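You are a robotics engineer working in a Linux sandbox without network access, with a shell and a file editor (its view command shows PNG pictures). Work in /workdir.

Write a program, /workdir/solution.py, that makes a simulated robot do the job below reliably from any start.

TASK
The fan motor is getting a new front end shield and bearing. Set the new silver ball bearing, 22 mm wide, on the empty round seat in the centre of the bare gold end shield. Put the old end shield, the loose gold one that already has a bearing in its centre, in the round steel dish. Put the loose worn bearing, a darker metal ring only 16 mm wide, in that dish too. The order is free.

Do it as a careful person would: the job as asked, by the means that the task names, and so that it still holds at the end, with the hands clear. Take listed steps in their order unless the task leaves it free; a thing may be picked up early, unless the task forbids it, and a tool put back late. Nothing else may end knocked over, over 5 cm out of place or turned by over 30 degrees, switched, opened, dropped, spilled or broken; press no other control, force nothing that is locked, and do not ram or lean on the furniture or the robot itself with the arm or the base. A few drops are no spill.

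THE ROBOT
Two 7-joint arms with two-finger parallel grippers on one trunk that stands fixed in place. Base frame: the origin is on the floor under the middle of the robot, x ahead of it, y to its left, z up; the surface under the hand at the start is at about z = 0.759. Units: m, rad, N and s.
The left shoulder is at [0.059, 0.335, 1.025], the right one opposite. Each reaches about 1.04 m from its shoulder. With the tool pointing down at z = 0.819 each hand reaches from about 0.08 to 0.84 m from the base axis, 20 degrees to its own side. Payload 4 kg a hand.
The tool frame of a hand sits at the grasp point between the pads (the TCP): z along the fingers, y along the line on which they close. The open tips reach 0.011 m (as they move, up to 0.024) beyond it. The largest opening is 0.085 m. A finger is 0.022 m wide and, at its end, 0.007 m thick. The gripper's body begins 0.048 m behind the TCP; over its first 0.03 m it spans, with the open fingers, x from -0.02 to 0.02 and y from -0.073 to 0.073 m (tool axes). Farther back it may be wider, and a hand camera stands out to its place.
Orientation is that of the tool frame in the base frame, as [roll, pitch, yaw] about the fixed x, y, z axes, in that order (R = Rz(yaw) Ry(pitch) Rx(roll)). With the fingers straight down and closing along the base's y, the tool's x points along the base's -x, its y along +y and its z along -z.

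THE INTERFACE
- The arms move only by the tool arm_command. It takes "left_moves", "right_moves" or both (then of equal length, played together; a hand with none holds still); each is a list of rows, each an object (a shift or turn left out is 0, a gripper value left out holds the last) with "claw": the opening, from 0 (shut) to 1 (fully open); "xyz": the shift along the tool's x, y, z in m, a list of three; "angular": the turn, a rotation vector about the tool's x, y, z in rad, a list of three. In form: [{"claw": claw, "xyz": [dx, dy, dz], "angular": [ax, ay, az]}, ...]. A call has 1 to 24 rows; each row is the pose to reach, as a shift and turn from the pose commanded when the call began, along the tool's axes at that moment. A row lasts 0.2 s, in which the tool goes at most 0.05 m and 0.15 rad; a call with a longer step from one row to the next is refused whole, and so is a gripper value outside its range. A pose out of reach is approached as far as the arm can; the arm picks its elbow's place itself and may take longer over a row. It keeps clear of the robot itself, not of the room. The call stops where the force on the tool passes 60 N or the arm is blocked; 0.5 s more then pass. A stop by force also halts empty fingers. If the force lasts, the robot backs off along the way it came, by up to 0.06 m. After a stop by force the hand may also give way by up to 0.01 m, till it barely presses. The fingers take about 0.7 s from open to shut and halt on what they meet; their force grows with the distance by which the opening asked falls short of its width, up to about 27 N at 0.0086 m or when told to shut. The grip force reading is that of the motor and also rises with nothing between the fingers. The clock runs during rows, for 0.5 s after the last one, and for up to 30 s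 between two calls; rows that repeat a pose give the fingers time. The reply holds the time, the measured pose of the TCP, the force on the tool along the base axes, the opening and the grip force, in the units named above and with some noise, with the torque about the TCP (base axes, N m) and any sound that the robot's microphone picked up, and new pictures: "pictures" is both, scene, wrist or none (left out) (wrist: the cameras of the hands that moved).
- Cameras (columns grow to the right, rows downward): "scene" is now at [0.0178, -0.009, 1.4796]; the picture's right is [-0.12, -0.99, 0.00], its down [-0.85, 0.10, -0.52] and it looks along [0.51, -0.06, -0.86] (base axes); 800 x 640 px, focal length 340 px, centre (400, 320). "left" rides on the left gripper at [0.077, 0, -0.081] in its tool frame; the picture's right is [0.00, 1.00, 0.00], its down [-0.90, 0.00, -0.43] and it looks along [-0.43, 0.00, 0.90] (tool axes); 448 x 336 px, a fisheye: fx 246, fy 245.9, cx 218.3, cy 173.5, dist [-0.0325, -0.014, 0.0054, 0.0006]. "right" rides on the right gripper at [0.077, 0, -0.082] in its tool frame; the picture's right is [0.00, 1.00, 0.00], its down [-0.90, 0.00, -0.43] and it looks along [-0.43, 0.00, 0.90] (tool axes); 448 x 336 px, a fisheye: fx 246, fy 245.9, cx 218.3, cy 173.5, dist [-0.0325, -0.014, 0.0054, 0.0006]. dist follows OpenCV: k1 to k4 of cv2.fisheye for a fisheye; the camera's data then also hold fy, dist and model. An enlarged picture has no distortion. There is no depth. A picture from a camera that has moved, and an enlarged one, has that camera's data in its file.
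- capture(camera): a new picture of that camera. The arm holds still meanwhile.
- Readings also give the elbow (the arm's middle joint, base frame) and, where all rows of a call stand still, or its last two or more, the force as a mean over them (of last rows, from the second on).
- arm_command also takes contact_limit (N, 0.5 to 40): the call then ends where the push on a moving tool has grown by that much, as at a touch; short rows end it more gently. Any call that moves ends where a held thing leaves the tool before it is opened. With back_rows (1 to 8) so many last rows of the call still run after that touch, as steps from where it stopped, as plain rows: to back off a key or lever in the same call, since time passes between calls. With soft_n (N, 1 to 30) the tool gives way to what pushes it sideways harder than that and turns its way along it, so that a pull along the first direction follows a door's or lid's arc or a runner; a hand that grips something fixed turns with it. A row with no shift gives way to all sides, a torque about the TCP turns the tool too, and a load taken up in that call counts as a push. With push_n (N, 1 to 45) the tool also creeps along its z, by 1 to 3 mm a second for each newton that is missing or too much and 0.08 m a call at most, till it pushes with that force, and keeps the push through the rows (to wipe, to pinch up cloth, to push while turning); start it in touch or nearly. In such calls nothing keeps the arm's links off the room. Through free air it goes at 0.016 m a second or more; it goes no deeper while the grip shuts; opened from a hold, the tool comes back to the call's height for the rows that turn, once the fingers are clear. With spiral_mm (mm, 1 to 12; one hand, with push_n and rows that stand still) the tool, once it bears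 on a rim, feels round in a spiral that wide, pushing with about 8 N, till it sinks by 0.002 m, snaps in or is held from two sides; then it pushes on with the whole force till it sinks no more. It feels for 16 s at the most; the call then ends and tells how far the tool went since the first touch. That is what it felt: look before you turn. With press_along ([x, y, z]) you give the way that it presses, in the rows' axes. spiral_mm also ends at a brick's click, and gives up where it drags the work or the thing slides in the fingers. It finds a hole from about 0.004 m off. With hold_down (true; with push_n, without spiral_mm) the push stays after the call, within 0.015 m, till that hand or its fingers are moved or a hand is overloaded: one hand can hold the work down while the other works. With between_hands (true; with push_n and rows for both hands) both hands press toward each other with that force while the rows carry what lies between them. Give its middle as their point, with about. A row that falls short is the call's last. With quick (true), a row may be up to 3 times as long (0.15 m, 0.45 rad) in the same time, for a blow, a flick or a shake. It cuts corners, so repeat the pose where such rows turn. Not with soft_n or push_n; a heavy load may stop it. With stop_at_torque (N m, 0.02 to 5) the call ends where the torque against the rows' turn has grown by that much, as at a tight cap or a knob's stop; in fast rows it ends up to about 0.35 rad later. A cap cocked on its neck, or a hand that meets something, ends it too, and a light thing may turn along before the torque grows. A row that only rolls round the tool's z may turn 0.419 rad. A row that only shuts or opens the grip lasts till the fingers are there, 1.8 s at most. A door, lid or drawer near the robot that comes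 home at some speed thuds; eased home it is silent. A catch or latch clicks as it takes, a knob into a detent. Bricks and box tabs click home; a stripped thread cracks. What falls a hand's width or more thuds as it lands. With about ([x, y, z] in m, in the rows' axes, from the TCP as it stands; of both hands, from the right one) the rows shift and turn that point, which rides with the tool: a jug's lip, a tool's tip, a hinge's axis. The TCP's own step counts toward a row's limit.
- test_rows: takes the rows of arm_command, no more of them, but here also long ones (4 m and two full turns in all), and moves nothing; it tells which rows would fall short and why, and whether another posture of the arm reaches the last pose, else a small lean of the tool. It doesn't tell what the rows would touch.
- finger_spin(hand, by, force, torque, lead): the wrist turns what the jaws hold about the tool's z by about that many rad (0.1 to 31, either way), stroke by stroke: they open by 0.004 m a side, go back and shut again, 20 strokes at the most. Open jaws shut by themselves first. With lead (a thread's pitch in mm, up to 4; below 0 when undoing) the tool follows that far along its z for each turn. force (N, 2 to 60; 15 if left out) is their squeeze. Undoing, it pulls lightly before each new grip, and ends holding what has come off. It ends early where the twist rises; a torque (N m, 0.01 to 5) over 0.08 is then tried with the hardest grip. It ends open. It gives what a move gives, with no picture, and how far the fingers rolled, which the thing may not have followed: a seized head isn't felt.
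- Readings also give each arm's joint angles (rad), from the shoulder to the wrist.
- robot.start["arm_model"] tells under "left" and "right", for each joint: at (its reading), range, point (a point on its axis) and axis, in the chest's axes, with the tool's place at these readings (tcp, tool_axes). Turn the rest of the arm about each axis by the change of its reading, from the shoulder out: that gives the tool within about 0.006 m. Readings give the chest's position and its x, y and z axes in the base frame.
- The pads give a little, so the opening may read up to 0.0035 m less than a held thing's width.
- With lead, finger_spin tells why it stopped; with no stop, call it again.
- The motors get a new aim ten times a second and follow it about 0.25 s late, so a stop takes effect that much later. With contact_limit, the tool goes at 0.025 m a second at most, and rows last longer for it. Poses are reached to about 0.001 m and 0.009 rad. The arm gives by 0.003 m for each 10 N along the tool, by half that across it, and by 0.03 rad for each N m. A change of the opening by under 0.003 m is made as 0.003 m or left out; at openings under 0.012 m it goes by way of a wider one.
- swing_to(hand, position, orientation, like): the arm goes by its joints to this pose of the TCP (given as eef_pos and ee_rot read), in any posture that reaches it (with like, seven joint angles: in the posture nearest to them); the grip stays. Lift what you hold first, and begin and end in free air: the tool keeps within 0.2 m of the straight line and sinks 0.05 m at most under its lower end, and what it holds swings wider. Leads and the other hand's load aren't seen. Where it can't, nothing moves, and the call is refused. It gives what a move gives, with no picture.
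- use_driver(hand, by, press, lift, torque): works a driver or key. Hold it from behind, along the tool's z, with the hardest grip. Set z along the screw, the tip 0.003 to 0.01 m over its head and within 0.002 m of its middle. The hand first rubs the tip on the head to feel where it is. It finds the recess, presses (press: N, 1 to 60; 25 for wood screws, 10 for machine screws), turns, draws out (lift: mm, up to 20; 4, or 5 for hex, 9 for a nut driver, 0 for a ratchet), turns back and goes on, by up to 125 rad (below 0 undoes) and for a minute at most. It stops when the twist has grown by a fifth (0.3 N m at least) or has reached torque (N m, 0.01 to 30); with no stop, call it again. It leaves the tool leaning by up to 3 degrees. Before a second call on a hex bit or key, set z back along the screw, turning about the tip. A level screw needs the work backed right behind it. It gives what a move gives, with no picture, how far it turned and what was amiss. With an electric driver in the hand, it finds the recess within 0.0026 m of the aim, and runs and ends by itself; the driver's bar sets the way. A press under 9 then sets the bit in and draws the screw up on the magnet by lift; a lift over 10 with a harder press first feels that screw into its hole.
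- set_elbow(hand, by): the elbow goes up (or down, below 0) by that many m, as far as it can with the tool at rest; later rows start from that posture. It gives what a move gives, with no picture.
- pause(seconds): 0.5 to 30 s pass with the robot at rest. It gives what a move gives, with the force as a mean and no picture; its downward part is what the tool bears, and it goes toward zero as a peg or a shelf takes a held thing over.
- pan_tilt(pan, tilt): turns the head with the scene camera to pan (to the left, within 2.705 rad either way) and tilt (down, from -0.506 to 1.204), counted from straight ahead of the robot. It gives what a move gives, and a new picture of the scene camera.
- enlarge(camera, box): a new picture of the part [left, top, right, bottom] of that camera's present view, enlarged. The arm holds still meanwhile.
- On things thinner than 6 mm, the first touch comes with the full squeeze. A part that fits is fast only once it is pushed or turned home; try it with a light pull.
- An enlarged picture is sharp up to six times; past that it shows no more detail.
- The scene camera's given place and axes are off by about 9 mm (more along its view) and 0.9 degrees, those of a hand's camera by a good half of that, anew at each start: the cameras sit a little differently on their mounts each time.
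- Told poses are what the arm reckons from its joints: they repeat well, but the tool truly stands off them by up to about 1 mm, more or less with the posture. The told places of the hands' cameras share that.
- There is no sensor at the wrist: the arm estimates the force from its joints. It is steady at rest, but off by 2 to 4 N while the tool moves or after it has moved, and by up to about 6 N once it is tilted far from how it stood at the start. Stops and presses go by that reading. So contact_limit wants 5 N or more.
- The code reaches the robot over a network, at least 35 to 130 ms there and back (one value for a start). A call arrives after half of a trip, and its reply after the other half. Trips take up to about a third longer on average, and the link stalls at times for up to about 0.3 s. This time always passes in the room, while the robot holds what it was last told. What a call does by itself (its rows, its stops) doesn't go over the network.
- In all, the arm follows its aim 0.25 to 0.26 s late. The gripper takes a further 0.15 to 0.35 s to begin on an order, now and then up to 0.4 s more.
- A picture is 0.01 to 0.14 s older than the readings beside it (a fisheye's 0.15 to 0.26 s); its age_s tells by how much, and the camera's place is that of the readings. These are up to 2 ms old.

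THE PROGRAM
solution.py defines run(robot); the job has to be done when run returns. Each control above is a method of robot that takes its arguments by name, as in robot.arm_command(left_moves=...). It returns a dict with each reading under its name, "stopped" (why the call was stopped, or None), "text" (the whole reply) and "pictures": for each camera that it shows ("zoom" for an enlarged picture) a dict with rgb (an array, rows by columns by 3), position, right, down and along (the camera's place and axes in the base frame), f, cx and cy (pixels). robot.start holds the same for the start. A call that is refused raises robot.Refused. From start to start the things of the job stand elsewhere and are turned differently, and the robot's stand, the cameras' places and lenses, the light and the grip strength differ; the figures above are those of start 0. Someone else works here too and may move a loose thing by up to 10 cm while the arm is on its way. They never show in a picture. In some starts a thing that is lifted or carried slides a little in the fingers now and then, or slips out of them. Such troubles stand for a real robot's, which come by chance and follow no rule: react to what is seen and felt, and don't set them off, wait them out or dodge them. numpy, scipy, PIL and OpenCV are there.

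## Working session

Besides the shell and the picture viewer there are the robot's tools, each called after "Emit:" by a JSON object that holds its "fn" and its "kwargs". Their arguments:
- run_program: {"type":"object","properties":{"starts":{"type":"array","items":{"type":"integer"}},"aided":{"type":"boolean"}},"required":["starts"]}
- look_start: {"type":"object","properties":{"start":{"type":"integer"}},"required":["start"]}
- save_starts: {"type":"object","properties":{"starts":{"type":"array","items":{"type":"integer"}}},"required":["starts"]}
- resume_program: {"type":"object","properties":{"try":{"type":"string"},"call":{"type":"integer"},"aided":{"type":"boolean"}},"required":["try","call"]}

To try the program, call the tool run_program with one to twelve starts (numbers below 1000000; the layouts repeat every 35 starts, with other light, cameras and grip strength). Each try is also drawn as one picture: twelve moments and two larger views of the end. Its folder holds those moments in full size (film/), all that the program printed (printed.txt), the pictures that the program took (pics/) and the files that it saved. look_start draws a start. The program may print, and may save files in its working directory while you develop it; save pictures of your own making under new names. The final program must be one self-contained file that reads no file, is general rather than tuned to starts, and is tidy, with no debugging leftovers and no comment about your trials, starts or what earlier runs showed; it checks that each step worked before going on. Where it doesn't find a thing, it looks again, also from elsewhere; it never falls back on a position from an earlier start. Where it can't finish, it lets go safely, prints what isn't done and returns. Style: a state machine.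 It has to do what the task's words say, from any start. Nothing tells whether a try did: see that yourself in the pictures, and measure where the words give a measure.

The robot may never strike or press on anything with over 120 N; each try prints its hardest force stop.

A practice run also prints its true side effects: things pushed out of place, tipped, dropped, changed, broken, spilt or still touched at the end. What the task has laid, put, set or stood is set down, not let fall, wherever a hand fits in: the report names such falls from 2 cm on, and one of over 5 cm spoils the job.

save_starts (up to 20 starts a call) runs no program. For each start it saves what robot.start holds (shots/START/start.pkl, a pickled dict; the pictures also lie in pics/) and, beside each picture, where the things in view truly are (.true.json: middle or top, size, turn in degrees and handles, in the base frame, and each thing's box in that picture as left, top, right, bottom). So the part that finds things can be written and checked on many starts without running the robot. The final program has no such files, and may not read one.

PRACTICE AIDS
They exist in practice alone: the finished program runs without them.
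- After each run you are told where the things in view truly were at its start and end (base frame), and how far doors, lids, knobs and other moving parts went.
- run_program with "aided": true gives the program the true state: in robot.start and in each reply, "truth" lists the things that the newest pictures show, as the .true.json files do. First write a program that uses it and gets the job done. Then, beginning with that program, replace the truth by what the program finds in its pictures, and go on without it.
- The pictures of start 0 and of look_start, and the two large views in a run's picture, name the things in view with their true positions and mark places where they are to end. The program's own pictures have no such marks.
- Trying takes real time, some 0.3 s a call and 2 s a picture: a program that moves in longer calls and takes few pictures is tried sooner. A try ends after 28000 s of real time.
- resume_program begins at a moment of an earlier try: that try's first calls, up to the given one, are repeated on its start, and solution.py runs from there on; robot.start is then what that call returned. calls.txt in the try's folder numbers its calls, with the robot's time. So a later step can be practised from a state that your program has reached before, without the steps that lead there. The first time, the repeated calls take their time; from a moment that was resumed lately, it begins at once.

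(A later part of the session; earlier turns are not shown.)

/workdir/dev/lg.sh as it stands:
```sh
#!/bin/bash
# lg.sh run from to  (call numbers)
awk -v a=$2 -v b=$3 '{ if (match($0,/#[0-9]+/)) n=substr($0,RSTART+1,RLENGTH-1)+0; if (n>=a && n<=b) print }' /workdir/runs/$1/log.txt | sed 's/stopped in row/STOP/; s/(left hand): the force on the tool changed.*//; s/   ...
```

Emit:
{"fn": "run_program", "kwargs": {"starts": [105,106,107,108,109,110,111,112,113,114,115,116]}}

```text
start 105: the program ran to its end; ended at 220 s after 128 calls; force stops 0; side effects: none; picture: runs/023_start105/film.png
truly, at the start (base frame, m): worn bearing middle [0.727, 0.192, 0.763], turned -90.0 degrees; steel parts dish middle [0.615, -0.12, 0.781], turned -90.0 degrees; front end shield middle [0.74, 0.101, 0.772], turned -38.0 degrees; dish top [0.615, -0.12, 0.774], turned -90.0 degrees; new ball bearing middle [0.572, 0.2, 0.763], turned -58.0 degrees; bearing seat top [0.582, 0.099, 0.767], turned -152.0 degrees; left front guard clip middle [0.748, 0.292, 0.838], turned to 90.0 degrees (shut 0.0, open 90.0); bare end shield middle [0.582, 0.099, 0.772], turned -152.0 degrees; plain yoke clamp middle [0.668, -0.021, 0.763], turned 22.0 degrees; motor cover middle [0.814, 0.236, 0.865], turned -3.0 degrees; steel-bushed yoke clamp middle [0.732, -0.254, 0.763], turned -40.0 degrees
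truly, at the end (base frame, m): worn bearing middle [0.639, -0.14, 0.777], turned -130.0 degrees; steel parts dish middle [0.615, -0.12, 0.781], turned -90.0 degrees; front end shield middle [0.602, -0.108, 0.786], turned -40.0 degrees; dish top [0.615, -0.12, 0.774], turned -90.0 degrees; new ball bearing middle [0.581, 0.099, 0.771], turned -69.0 degrees; bearing seat top [0.581, 0.099, 0.767], turned -152.0 degrees; meter switch middle [0.616, -0.51, 0.782], turned to 0.0 degrees (shut 0.0, open 90.0); left front guard clip middle [0.748, 0.292, 0.838], turned to 90.0 degrees (shut 0.0, open 90.0)
truly, parts that move: left front guard clip turns from 0 (shut) to 90 (open) degrees: 90 at the start, 90 to 90 on the way, 90 at the end; meter switch turns from 0 (shut) to 90 (open) degrees: 0 at the start, 0 to 0 on the way, 0 at the end; right front guard clip turns from 0 (shut) to 90 (open) degrees: 90 at the start, 90 to 90 on the way, 90 at the end; rotor shaft turns from 0 (shut) to 360 (open) degrees: 0 at the start, 0 to 0 on the way, 0 at the end
cal:Non gra:wor gra:old gra:new t220 seat off 0.1

start 106: the program ran to its end; ended at 214 s after 130 calls; force stops 0; side effects: none; picture: runs/023_start106/film.png
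truly, at the start (base frame, m): steel parts dish middle [0.715, -0.17, 0.781], turned -90.0 degrees; front end shield middle [0.84, 0.051, 0.772], turned -38.0 degrees; dish top [0.715, -0.17, 0.774], turned -90.0 degrees; new ball bearing middle [0.726, 0.116, 0.763], turned -118.0 degrees; bearing seat top [0.695, 0.03, 0.767], turned -90.0 degrees; bare end shield middle [0.695, 0.03, 0.772], turned -90.0 degrees
truly, at the end (base frame, m): worn bearing middle [0.747, -0.194, 0.777], turned -113.0 degrees; steel parts dish middle [0.715, -0.17, 0.781], turned -90.0 degrees; front end shield middle [0.707, -0.163, 0.786], turned -38.0 degrees; dish top [0.715, -0.17, 0.774], turned -90.0 degrees; new ball bearing middle [0.695, 0.03, 0.771], turned -126.0 degrees; bearing seat top [0.695, 0.03, 0.767], turned -90.0 degrees
truly, parts that move: right front guard clip turns from 0 (shut) to 90 (open) degrees: 90 at the start, 90 to 90 on the way, 90 at the end; rotor shaft turns from 0 (shut) to 360 (open) degrees: 0 at the start, 0 to 0 on the way, 0 at the end
cal:Non gra:wor gra:old gra:new t214 seat off 0.2

start 107: the program ran to its end; ended at 215 s after 133 calls; force stops 0; side effects: none; picture: runs/023_start107/film.png
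truly, at the start (base frame, m): worn bearing middle [0.713, 0.155, 0.763], turned -67.0 degrees; steel parts dish middle [0.631, -0.199, 0.781], turned 0.0 degrees; front end shield middle [0.74, 0.051, 0.772], turned -38.0 degrees; dish top [0.631, -0.199, 0.774], turned 0.0 degrees; new ball bearing middle [0.575, 0.141, 0.763], turned 161.0 degrees; bearing seat top [0.592, 0.048, 0.767], turned 57.0 degrees; steel-bushed yoke clamp middle [0.732, -0.304, 0.763], turned -40.0 degrees; plain yoke clamp middle [0.668, -0.071, 0.763], turned 22.0 degrees; cross-head screwdriver middle [0.805, -0.222, 0.771], turned 43.0 degrees; bare end shield middle [0.592, 0.048, 0.772], turned 57.0 degrees; left front guard clip middle [0.748, 0.242, 0.838], turned to 90.0 degrees (shut 0.0, open 90.0); meter switch middle [0.616, -0.56, 0.782], turned to 0.0 degrees (shut 0.0, open 90.0); green motor lead middle [0.816, -0.154, 0.768]
truly, at the end (base frame, m): worn bearing middle [0.659, -0.226, 0.777], turned -92.0 degrees; steel parts dish middle [0.631, -0.199, 0.781], turned 0.0 degrees; front end shield middle [0.623, -0.192, 0.786], turned -43.0 degrees; dish top [0.631, -0.199, 0.774], turned 0.0 degrees; new ball bearing middle [0.592, 0.048, 0.771], turned 153.0 degrees; bearing seat top [0.592, 0.048, 0.767], turned 57.0 degrees; meter switch middle [0.616, -0.56, 0.782], turned to 0.0 degrees (shut 0.0, open 90.0)
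truly, parts that move: left front guard clip turns from 0 (shut) to 90 (open) degrees: 90 at the start, 90 to 90 on the way, 90 at the end; meter switch turns from 0 (shut) to 90 (open) degrees: 0 at the start, 0 to 0 on the way, 0 at the end; right front guard clip turns from 0 (shut) to 90 (open) degrees: 90 at the start, 90 to 90 on the way, 90 at the end; rotor shaft turns from 0 (shut) to 360 (open) degrees: 0 at the start, 0 to 0 on the way, 0 at the end
cal:Non gra:wor gra:old gra:new t214 seat off 0.2

start 108: the program ran to its end; ended at 210 s after 126 calls; force stops 0; side effects: none; picture: runs/023_start108/film.png
truly, at the start (base frame, m): worn bearing middle [0.777, 0.192, 0.763], turned -90.0 degrees; steel parts dish middle [0.664, -0.206, 0.781], turned -79.0 degrees; front end shield middle [0.79, 0.101, 0.772], turned -38.0 degrees; dish top [0.664, -0.206, 0.774], turned -79.0 degrees; new ball bearing middle [0.614, 0.163, 0.763], turned -34.0 degrees; bearing seat top [0.645, 0.08, 0.767], turned -90.0 degrees; bare end shield middle [0.645, 0.08, 0.772], turned -90.0 degrees; left front guard clip middle [0.798, 0.292, 0.838], turned to 90.0 degrees (shut 0.0, open 90.0); plain yoke clamp middle [0.718, -0.021, 0.763], turned 22.0 degrees; motor cover middle [0.864, 0.236, 0.865], turned -3.0 degrees
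truly, at the end (base frame, m): worn bearing middle [0.693, -0.232, 0.777], turned -132.0 degrees; steel parts dish middle [0.664, -0.206, 0.781], turned -79.0 degrees; front end shield middle [0.656, -0.199, 0.786], turned -42.0 degrees; dish top [0.664, -0.206, 0.774], turned -79.0 degrees; new ball bearing middle [0.645, 0.08, 0.771], turned -41.0 degrees; bearing seat top [0.645, 0.08, 0.767], turned -90.0 degrees
truly, parts that move: left front guard clip turns from 0 (shut) to 90 (open) degrees: 90 at the start, 90 to 90 on the way, 90 at the end; right front guard clip turns from 0 (shut) to 90 (open) degrees: 90 at the start, 90 to 90 on the way, 90 at the end; rotor shaft turns from 0 (shut) to 360 (open) degrees: 0 at the start, 0 to 0 on the way, 0 at the end; meter switch turns from 0 (shut) to 90 (open) degrees: 0 at the start, 0 to 0 on the way, 0 at the end
cal:Non gra:wor gra:old gra:new t210 seat off 0.1

start 109: the program ran to its end; ended at 229 s after 130 calls; force stops 0; side effects: none; picture: runs/023_start109/film.png
truly, at the start (base frame, m): worn bearing middle [0.77, 0.182, 0.763], turned -113.0 degrees; steel parts dish middle [0.665, -0.12, 0.781], turned -90.0 degrees; front end shield middle [0.79, 0.101, 0.772], turned -38.0 degrees; dish top [0.665, -0.12, 0.774], turned -90.0 degrees; new ball bearing middle [0.679, 0.166, 0.763], turned 144.0 degrees; bearing seat top [0.645, 0.08, 0.767], turned -90.0 degrees; bare end shield middle [0.645, 0.08, 0.772], turned -90.0 degrees; left front guard clip middle [0.798, 0.292, 0.838], turned to 90.0 degrees (shut 0.0, open 90.0); steel-bushed yoke clamp middle [0.782, -0.254, 0.763], turned -40.0 degrees; plain yoke clamp middle [0.718, -0.021, 0.763], turned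 22.0 degrees; meter switch middle [0.666, -0.51, 0.782], turned to 0.0 degrees (shut 0.0, open 90.0); cross-head screwdriver middle [0.855, -0.172, 0.771], turned 43.0 degrees; motor cover middle [0.864, 0.236, 0.865], turned -3.0 degrees
truly, at the end (base frame, m): worn bearing middle [0.696, -0.143, 0.777], turned -139.0 degrees; steel parts dish middle [0.665, -0.12, 0.781], turned -90.0 degrees; front end shield middle [0.657, -0.114, 0.786], turned -36.0 degrees; dish top [0.665, -0.12, 0.774], turned -90.0 degrees; new ball bearing middle [0.644, 0.08, 0.771], turned 137.0 degrees; bearing seat top [0.644, 0.08, 0.767], turned -90.0 degrees
truly, parts that move: left front guard clip turns from 0 (shut) to 90 (open) degrees: 90 at the start, 90 to 90 on the way, 90 at the end; meter switch turns from 0 (shut) to 90 (open) degrees: 0 at the start, 0 to 0 on the way, 0 at the end; right front guard clip turns from 0 (shut) to 90 (open) degrees: 90 at the start, 90 to 90 on the way, 90 at the end; rotor shaft turns from 0 (shut) to 360 (open) degrees: 0 at the start, 0 to 0 on the way, 0 at the end
cal:Non gra:wor gra:old gra:new t229 seat off 0.1

start 110: the program ran to its end; ended at 205 s after 125 calls; force stops 0; side effects: none; picture: runs/023_start110/film.png
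truly, at the start (base frame, m): worn bearing middle [0.777, 0.192, 0.763], turned -90.0 degrees; steel parts dish middle [0.665, -0.12, 0.781], turned -90.0 degrees; front end shield middle [0.79, 0.101, 0.772], turned -38.0 degrees; dish top [0.665, -0.12, 0.774], turned -90.0 degrees; new ball bearing middle [0.616, 0.199, 0.763], turned -144.0 degrees; bearing seat top [0.645, 0.08, 0.767], turned -90.0 degrees; bare end shield middle [0.645, 0.08, 0.772], turned -90.0 degrees; left front guard clip middle [0.798, 0.292, 0.838], turned to 90.0 degrees (shut 0.0, open 90.0); motor cover middle [0.864, 0.236, 0.865], turned -3.0 degrees; plain yoke clamp middle [0.718, -0.021, 0.763], turned 22.0 degrees
truly, at the end (base frame, m): worn bearing middle [0.696, -0.143, 0.777], turned -127.0 degrees; steel parts dish middle [0.665, -0.12, 0.781], turned -90.0 degrees; front end shield middle [0.657, -0.112, 0.786], turned -38.0 degrees; dish top [0.665, -0.12, 0.774], turned -90.0 degrees; new ball bearing middle [0.644, 0.08, 0.771], turned -155.0 degrees; bearing seat top [0.644, 0.08, 0.767], turned -90.0 degrees
truly, parts that move: left front guard clip turns from 0 (shut) to 90 (open) degrees: 90 at the start, 90 to 90 on the way, 90 at the end; right front guard clip turns from 0 (shut) to 90 (open) degrees: 90 at the start, 90 to 90 on the way, 90 at the end; rotor shaft turns from 0 (shut) to 360 (open) degrees: 0 at the start, 0 to 0 on the way, 0 at the end
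cal:Non gra:wor gra:old gra:new t205 seat off 0.1

start 111: the program ran to its end; ended at 218 s after 131 calls; force stops 0; side effects: none; picture: runs/023_start111/film.png
truly, at the start (base frame, m): worn bearing middle [0.777, 0.192, 0.763], turned -90.0 degrees; steel parts dish middle [0.647, -0.163, 0.781], turned 7.0 degrees; front end shield middle [0.79, 0.101, 0.772], turned -38.0 degrees; dish top [0.647, -0.163, 0.774], turned 7.0 degrees; new ball bearing middle [0.612, 0.198, 0.763], turned 132.0 degrees; bearing seat top [0.629, 0.093, 0.767], turned -55.0 degrees; bare end shield middle [0.629, 0.093, 0.772], turned -55.0 degrees; left front guard clip middle [0.798, 0.292, 0.838], turned to 90.0 degrees (shut 0.0, open 90.0); motor cover middle [0.864, 0.236, 0.865], turned -3.0 degrees; plain yoke clamp middle [0.718, -0.021, 0.763], turned 22.0 degrees
truly, at the end (base frame, m): worn bearing middle [0.677, -0.188, 0.777], turned -146.0 degrees; steel parts dish middle [0.647, -0.163, 0.781], turned 7.0 degrees; front end shield middle [0.638, -0.155, 0.786], turned -40.0 degrees; dish top [0.647, -0.163, 0.774], turned 7.0 degrees; new ball bearing middle [0.628, 0.093, 0.771], turned 122.0 degrees; bearing seat top [0.628, 0.093, 0.767], turned -55.0 degrees
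truly, parts that move: left front guard clip turns from 0 (shut) to 90 (open) degrees: 90 at the start, 90 to 90 on the way, 90 at the end; right front guard clip turns from 0 (shut) to 90 (open) degrees: 90 at the start, 90 to 90 on the way, 90 at the end; rotor shaft turns from 0 (shut) to 360 (open) degrees: 0 at the start, 0 to 0 on the way, 0 at the end
cal:Non gra:wor gra:old gra:new t218 seat off 0.1

start 112: the program ran to its end; ended at 205 s after 127 calls; force stops 0; side effects: none; picture: runs/023_start112/film.png
truly, at the start (base frame, m): worn bearing middle [0.712, 0.208, 0.763], turned -171.0 degrees; steel parts dish middle [0.615, -0.12, 0.781], turned -90.0 degrees; front end shield middle [0.74, 0.101, 0.772], turned -38.0 degrees; dish top [0.615, -0.12, 0.774], turned -90.0 degrees; new ball bearing middle [0.562, 0.184, 0.763], turned -12.0 degrees; bearing seat top [0.572, 0.084, 0.767], turned 30.0 degrees; bare end shield middle [0.572, 0.084, 0.772], turned 30.0 degrees; left front guard clip middle [0.748, 0.292, 0.838], turned to 90.0 degrees (shut 0.0, open 90.0); motor cover middle [0.814, 0.236, 0.865], turned -3.0 degrees; plain yoke clamp middle [0.668, -0.021, 0.763], turned 22.0 degrees; motor cowl middle [0.851, 0.205, 0.815], turned -95.0 degrees
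truly, at the end (base frame, m): worn bearing middle [0.645, -0.144, 0.777], turned 160.0 degrees; steel parts dish middle [0.615, -0.12, 0.781], turned -90.0 degrees; front end shield middle [0.61, -0.109, 0.786], turned -39.0 degrees; dish top [0.615, -0.12, 0.774], turned -90.0 degrees; new ball bearing middle [0.572, 0.084, 0.771], turned -22.0 degrees; bearing seat top [0.572, 0.084, 0.767], turned 30.0 degrees; meter switch middle [0.616, -0.51, 0.782], turned to 0.0 degrees (shut 0.0, open 90.0); left front guard clip middle [0.748, 0.292, 0.838], turned to 90.0 degrees (shut 0.0, open 90.0)
truly, parts that move: left front guard clip turns from 0 (shut) to 90 (open) degrees: 90 at the start, 90 to 90 on the way, 90 at the end; meter switch turns from 0 (shut) to 90 (open) degrees: 0 at the start, 0 to 0 on the way, 0 at the end; right front guard clip turns from 0 (shut) to 90 (open) degrees: 90 at the start, 90 to 90 on the way, 90 at the end; rotor shaft turns from 0 (shut) to 360 (open) degrees: 0 at the start, 0 to 0 on the way, 0 at the end
cal:Non gra:wor gra:old gra:new t205 seat off 0.1

start 113: the program ran to its end; ended at 214 s after 127 calls; force stops 0; side effects: none; picture: runs/023_start113/film.png
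truly, at the start (base frame, m): worn bearing middle [0.727, 0.142, 0.763], turned -90.0 degrees; steel parts dish middle [0.615, -0.17, 0.781], turned -90.0 degrees; front end shield middle [0.74, 0.051, 0.772], turned -38.0 degrees; dish top [0.615, -0.17, 0.774], turned -90.0 degrees; new ball bearing middle [0.595, 0.148, 0.763], turned -148.0 degrees; bearing seat top [0.595, 0.03, 0.767], turned -90.0 degrees; steel-bushed yoke clamp middle [0.732, -0.304, 0.763], turned -40.0 degrees; cross-head screwdriver middle [0.805, -0.222, 0.771], turned 43.0 degrees; plain yoke clamp middle [0.668, -0.071, 0.763], turned 22.0 degrees; meter switch middle [0.616, -0.56, 0.782], turned to 0.0 degrees (shut 0.0, open 90.0); bare end shield middle [0.595, 0.03, 0.772], turned -90.0 degrees; base cap middle [0.826, -0.271, 0.764], turned -90.0 degrees; left front guard clip middle [0.748, 0.242, 0.838], turned to 90.0 degrees (shut 0.0, open 90.0); green motor lead middle [0.816, -0.154, 0.768]; neon mains tester middle [0.842, -0.332, 0.767], turned -177.0 degrees
truly, at the end (base frame, m): worn bearing middle [0.644, -0.195, 0.777], turned -148.0 degrees; steel parts dish middle [0.615, -0.17, 0.781], turned -90.0 degrees; front end shield middle [0.606, -0.163, 0.786], turned -42.0 degrees; dish top [0.615, -0.17, 0.774], turned -90.0 degrees; new ball bearing middle [0.595, 0.03, 0.771], turned -159.0 degrees; bearing seat top [0.595, 0.03, 0.767], turned -90.0 degrees; meter switch middle [0.616, -0.56, 0.782], turned to 0.0 degrees (shut 0.0, open 90.0)
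truly, parts that move: meter switch turns from 0 (shut) to 90 (open) degrees: 0 at the start, 0 to 0 on the way, 0 at the end; left front guard clip turns from 0 (shut) to 90 (open) degrees: 90 at the start, 90 to 90 on the way, 90 at the end; right front guard clip turns from 0 (shut) to 90 (open) degrees: 90 at the start, 90 to 90 on the way, 90 at the end; rotor shaft turns from 0 (shut) to 360 (open) degrees: 0 at the start, 0 to 0 on the way, 0 at the end
cal:Non gra:wor gra:old gra:new t214 seat off 0.3

start 114: the program ran to its end; ended at 214 s after 125 calls; force stops 0; side effects: none; picture: runs/023_start114/film.png
truly, at the start (base frame, m): worn bearing middle [0.708, 0.144, 0.763], turned -178.0 degrees; steel parts dish middle [0.615, -0.17, 0.781], turned -90.0 degrees; front end shield middle [0.74, 0.051, 0.772], turned -38.0 degrees; dish top [0.615, -0.17, 0.774], turned -90.0 degrees; new ball bearing middle [0.582, 0.115, 0.763], turned 25.0 degrees; bearing seat top [0.595, 0.03, 0.767], turned -90.0 degrees; plain yoke clamp middle [0.668, -0.071, 0.763], turned 22.0 degrees; left front guard clip middle [0.748, 0.242, 0.838], turned to 90.0 degrees (shut 0.0, open 90.0); bare end shield middle [0.595, 0.03, 0.772], turned -90.0 degrees; steel-bushed yoke clamp middle [0.732, -0.304, 0.763], turned -40.0 degrees; cross-head screwdriver middle [0.805, -0.222, 0.771], turned 43.0 degrees; motor cover middle [0.814, 0.186, 0.865], turned -3.0 degrees; green motor lead middle [0.816, -0.154, 0.768]; base cap middle [0.826, -0.271, 0.764], turned -90.0 degrees; rotor shaft middle [0.875, -0.097, 0.797], turned to 0.0 degrees (shut 0.0, open 360.0); wound stator middle [0.875, -0.094, 0.797], turned -91.0 degrees
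truly, at the end (base frame, m): worn bearing middle [0.644, -0.195, 0.777], turned 156.0 degrees; steel parts dish middle [0.615, -0.17, 0.781], turned -90.0 degrees; front end shield middle [0.61, -0.159, 0.786], turned -41.0 degrees; dish top [0.615, -0.17, 0.774], turned -90.0 degrees; new ball bearing middle [0.594, 0.03, 0.771], turned 17.0 degrees; bearing seat top [0.594, 0.03, 0.767], turned -90.0 degrees; meter switch middle [0.616, -0.56, 0.782], turned to 0.0 degrees (shut 0.0, open 90.0)
truly, parts that move: left front guard clip turns from 0 (shut) to 90 (open) degrees: 90 at the start, 90 to 90 on the way, 90 at the end; rotor shaft turns from 0 (shut) to 360 (open) degrees: 0 at the start, 0 to 0 on the way, 0 at the end; meter switch turns from 0 (shut) to 90 (open) degrees: 0 at the start, 0 to 0 on the way, 0 at the end; right front guard clip turns from 0 (shut) to 90 (open) degrees: 90 at the start, 90 to 90 on the way, 90 at the end
cal:Non gra:wor gra:old gra:new t214 seat off 0.1

start 115: the program ran to its end; ended at 209 s after 127 calls; force stops 0; side effects: none; picture: runs/023_start115/film.png
truly, at the start (base frame, m): worn bearing middle [0.827, 0.142, 0.763], turned -90.0 degrees; steel parts dish middle [0.715, -0.17, 0.781], turned -90.0 degrees; front end shield middle [0.84, 0.051, 0.772], turned -38.0 degrees; dish top [0.715, -0.17, 0.774], turned -90.0 degrees; new ball bearing middle [0.694, 0.134, 0.763], turned -162.0 degrees; bearing seat top [0.668, 0.031, 0.767], turned 107.0 degrees
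truly, at the end (base frame, m): worn bearing middle [0.747, -0.193, 0.777], turned -114.0 degrees; steel parts dish middle [0.715, -0.17, 0.781], turned -90.0 degrees; front end shield middle [0.706, -0.164, 0.786], turned -37.0 degrees; dish top [0.715, -0.17, 0.774], turned -90.0 degrees; new ball bearing middle [0.668, 0.031, 0.771], turned -170.0 degrees; bearing seat top [0.668, 0.031, 0.767], turned 107.0 degrees
truly, parts that move: right front guard clip turns from 0 (shut) to 90 (open) degrees: 90 at the start, 90 to 90 on the way, 90 at the end; rotor shaft turns from 0 (shut) to 360 (open) degrees: 0 at the start, 0 to 0 on the way, 0 at the end
cal:Non gra:wor gra:old gra:new t209 seat off 0.2

start 116: the program ran to its end; ended at 244 s after 144 calls; force stops 0; side effects: none; picture: runs/023_start116/film.png
truly, at the start (base frame, m): worn bearing middle [0.727, 0.142, 0.763], turned -90.0 degrees; steel parts dish middle [0.627, -0.24, 0.781], turned 1.0 degrees; front end shield middle [0.74, 0.051, 0.772], turned -38.0 degrees; dish top [0.627, -0.24, 0.774], turned 1.0 degrees; new ball bearing middle [0.564, 0.148, 0.763], turned 1.0 degrees; bearing seat top [0.595, 0.03, 0.767], turned -90.0 degrees; bare end shield middle [0.595, 0.03, 0.772], turned -90.0 degrees; left front guard clip middle [0.748, 0.242, 0.838], turned to 90.0 degrees (shut 0.0, open 90.0); motor cover middle [0.814, 0.186, 0.865], turned -3.0 degrees; plain yoke clamp middle [0.668, -0.071, 0.763], turned 22.0 degrees; motor cowl middle [0.851, 0.155, 0.815], turned -95.0 degrees; right front guard clip middle [0.854, 0.072, 0.815], turned to 90.0 degrees (shut 0.0, open 90.0); rear fan guard middle [0.889, 0.21, 0.835], turned -89.0 degrees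; fan yoke middle [0.887, 0.207, 0.817], turned -52.0 degrees; fan propeller middle [0.936, 0.146, 0.841], turned -28.0 degrees
truly, at the end (base frame, m): worn bearing middle [0.655, -0.268, 0.777], turned -150.0 degrees; steel parts dish middle [0.627, -0.24, 0.781], turned 1.0 degrees; front end shield middle [0.62, -0.233, 0.786], turned -45.0 degrees; dish top [0.627, -0.24, 0.774], turned 1.0 degrees; new ball bearing middle [0.595, 0.03, 0.771], turned -9.0 degrees; bearing seat top [0.595, 0.03, 0.767], turned -90.0 degrees; meter switch middle [0.616, -0.56, 0.782], turned to 0.0 degrees (shut 0.0, open 90.0)
truly, parts that move: left front guard clip turns from 0 (shut) to 90 (open) degrees: 90 at the start, 90 to 90 on the way, 90 at the end; right front guard clip turns from 0 (shut) to 90 (open) degrees: 90 at the start, 90 to 90 on the way, 90 at the end; meter switch turns from 0 (shut) to 90 (open) degrees: 0 at the start, 0 to 0 on the way, 0 at the end; rotor shaft turns from 0 (shut) to 360 (open) degrees: 0 at the start, 0 to 0 on the way, 0 at the end
cal:Non gra:wor gra:old Dropped(grasp#65) gra:old gra:new t244 seat off 0.1
```

View /workdir/runs/023_start116/film.png

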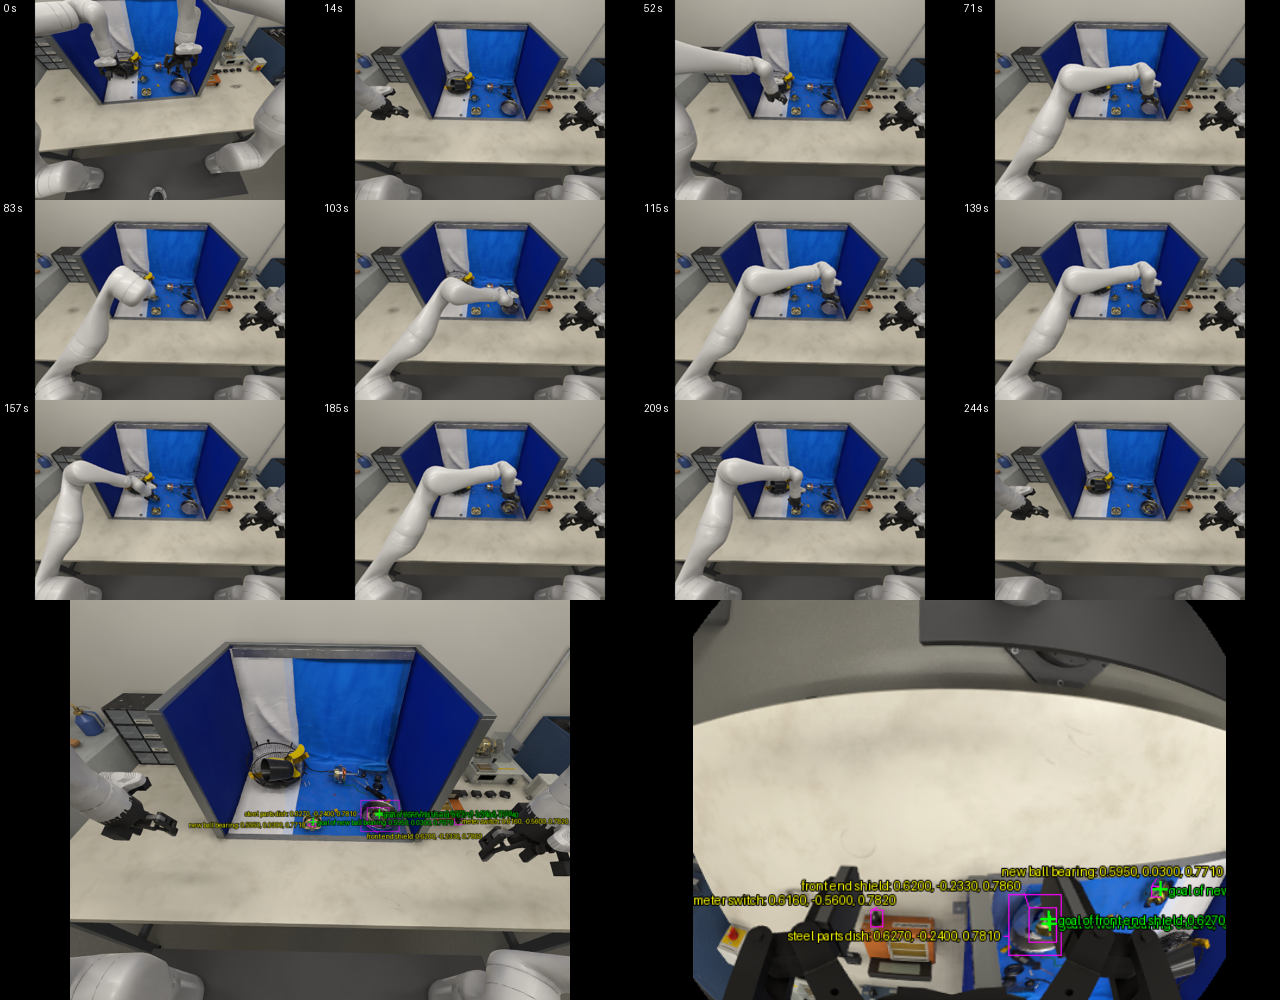

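```bash
cd /workdir && dev/lg.sh 023_start116 58 76 | cut -c1-170
```

```text
== GRASP old end shield t121 #58
 grasp plan old end shield w 0.070 cost 13.0 open 0.085 [0.737 0.0533 0.7873] tilt 33 az -38
 #59 t123.6 arm 6 [0.7218 0.0651 0.8571] rot [-0.58 -0.66] w 0.0847 f [-1. 1. 1.] q6 0.39 el [0.39 0.34 1.29] 
 #60 t125.8 arm 8 8 [0.7212 0.0652 0.8173] rot [-0.58 -0.66] w 0.0847 f [-2. 2. 0.] q6 0.30 el [0.4 0.33 1.27] 
 view v062 left [0.741 0.05 0.784] 0.057
 see old end shield [0.7406 0.0506 0.76 ] q0.92 sl0 
 #63 t130.1 arm 12 8 [0.737 0.0535 0.7871] rot [-0.58 -0.67] w 0.0847 f [-2. 2. -0.] q6 0.30 el [0.42 0.32 1.24] 
 #64 t132.4 arm 3 [0.7371 0.0538 0.7875] rot [-0.58 -0.67] w 0.0694 f [-1. 3. -1.] q6 0.30 el [0.42 0.32 1.24] 
 #65 t134.3 arm 5 [0.7372 0.0535 0.8421] rot [-0.58 -0.67] w 0.0415 f [-2. 3. -1.] q6 0.42 el [0.4 0.33 1.27] STOP 5 (left hand): the held thing left the tool; the comman
 !! Dropped ()
== RECOVER old end shield t134 #65
 #66 t135.1 arm 1 [0.7374 0.0536 0.8522] rot [-0.58 -0.67] w 0.0 f [-2. -0. -2.] q6 0.44 el [0.4 0.33 1.27] 
== INSPECT old end shield t135 #66
 #67 t138.7 arm 15 [ 0.6024 -0.2168 0.9248] rot [-0.45 -0.79] w 0.0853 f [-2. 1. -0.] q6 0.91 el [0.35 0.14 1.27] 
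 view v069 left [ 0.628 -0.241 0.802] 0.114
 see dish [ 0.6285 -0.2411 0.76 ] q0.98 sl0 
 #70 t143.4 arm 14 [0.6952 0.069 0.8876] rot [-0.6 -0.4] w 0.0853 f [ 1. 2. -1.] q6 0.32 el [0.33 0.28 1.34] 
 view v072 left [0.741 0.051 0.784] 0.115
 see old end shield [0.7419 0.0451 0.76 ] q0.97 sl0 
== GRASP old end shield t144 #72
 grasp plan old end shield w 0.070 cost 13.5 open 0.085 [0.7383 0.0481 0.7873] tilt 33 az -39
 #73 t148.8 arm 6 [0.7234 0.0606 0.8576] rot [-0.58 -0.68] w 0.0853 f [-1. 3. 0.] q6 0.43 el [0.39 0.35 1.28] 
 #74 t151.2 arm 9 8 [0.7227 0.0611 0.8173] rot [-0.58 -0.69] w 0.0853 f [-1. 2. 1.] q6 0.35 el [0.41 0.34 1.26] 
 view v076 left [0.742 0.045 0.784] 0.057
 see old end shield [0.7416 0.0453 0.76 ] q0.95 sl0 
```

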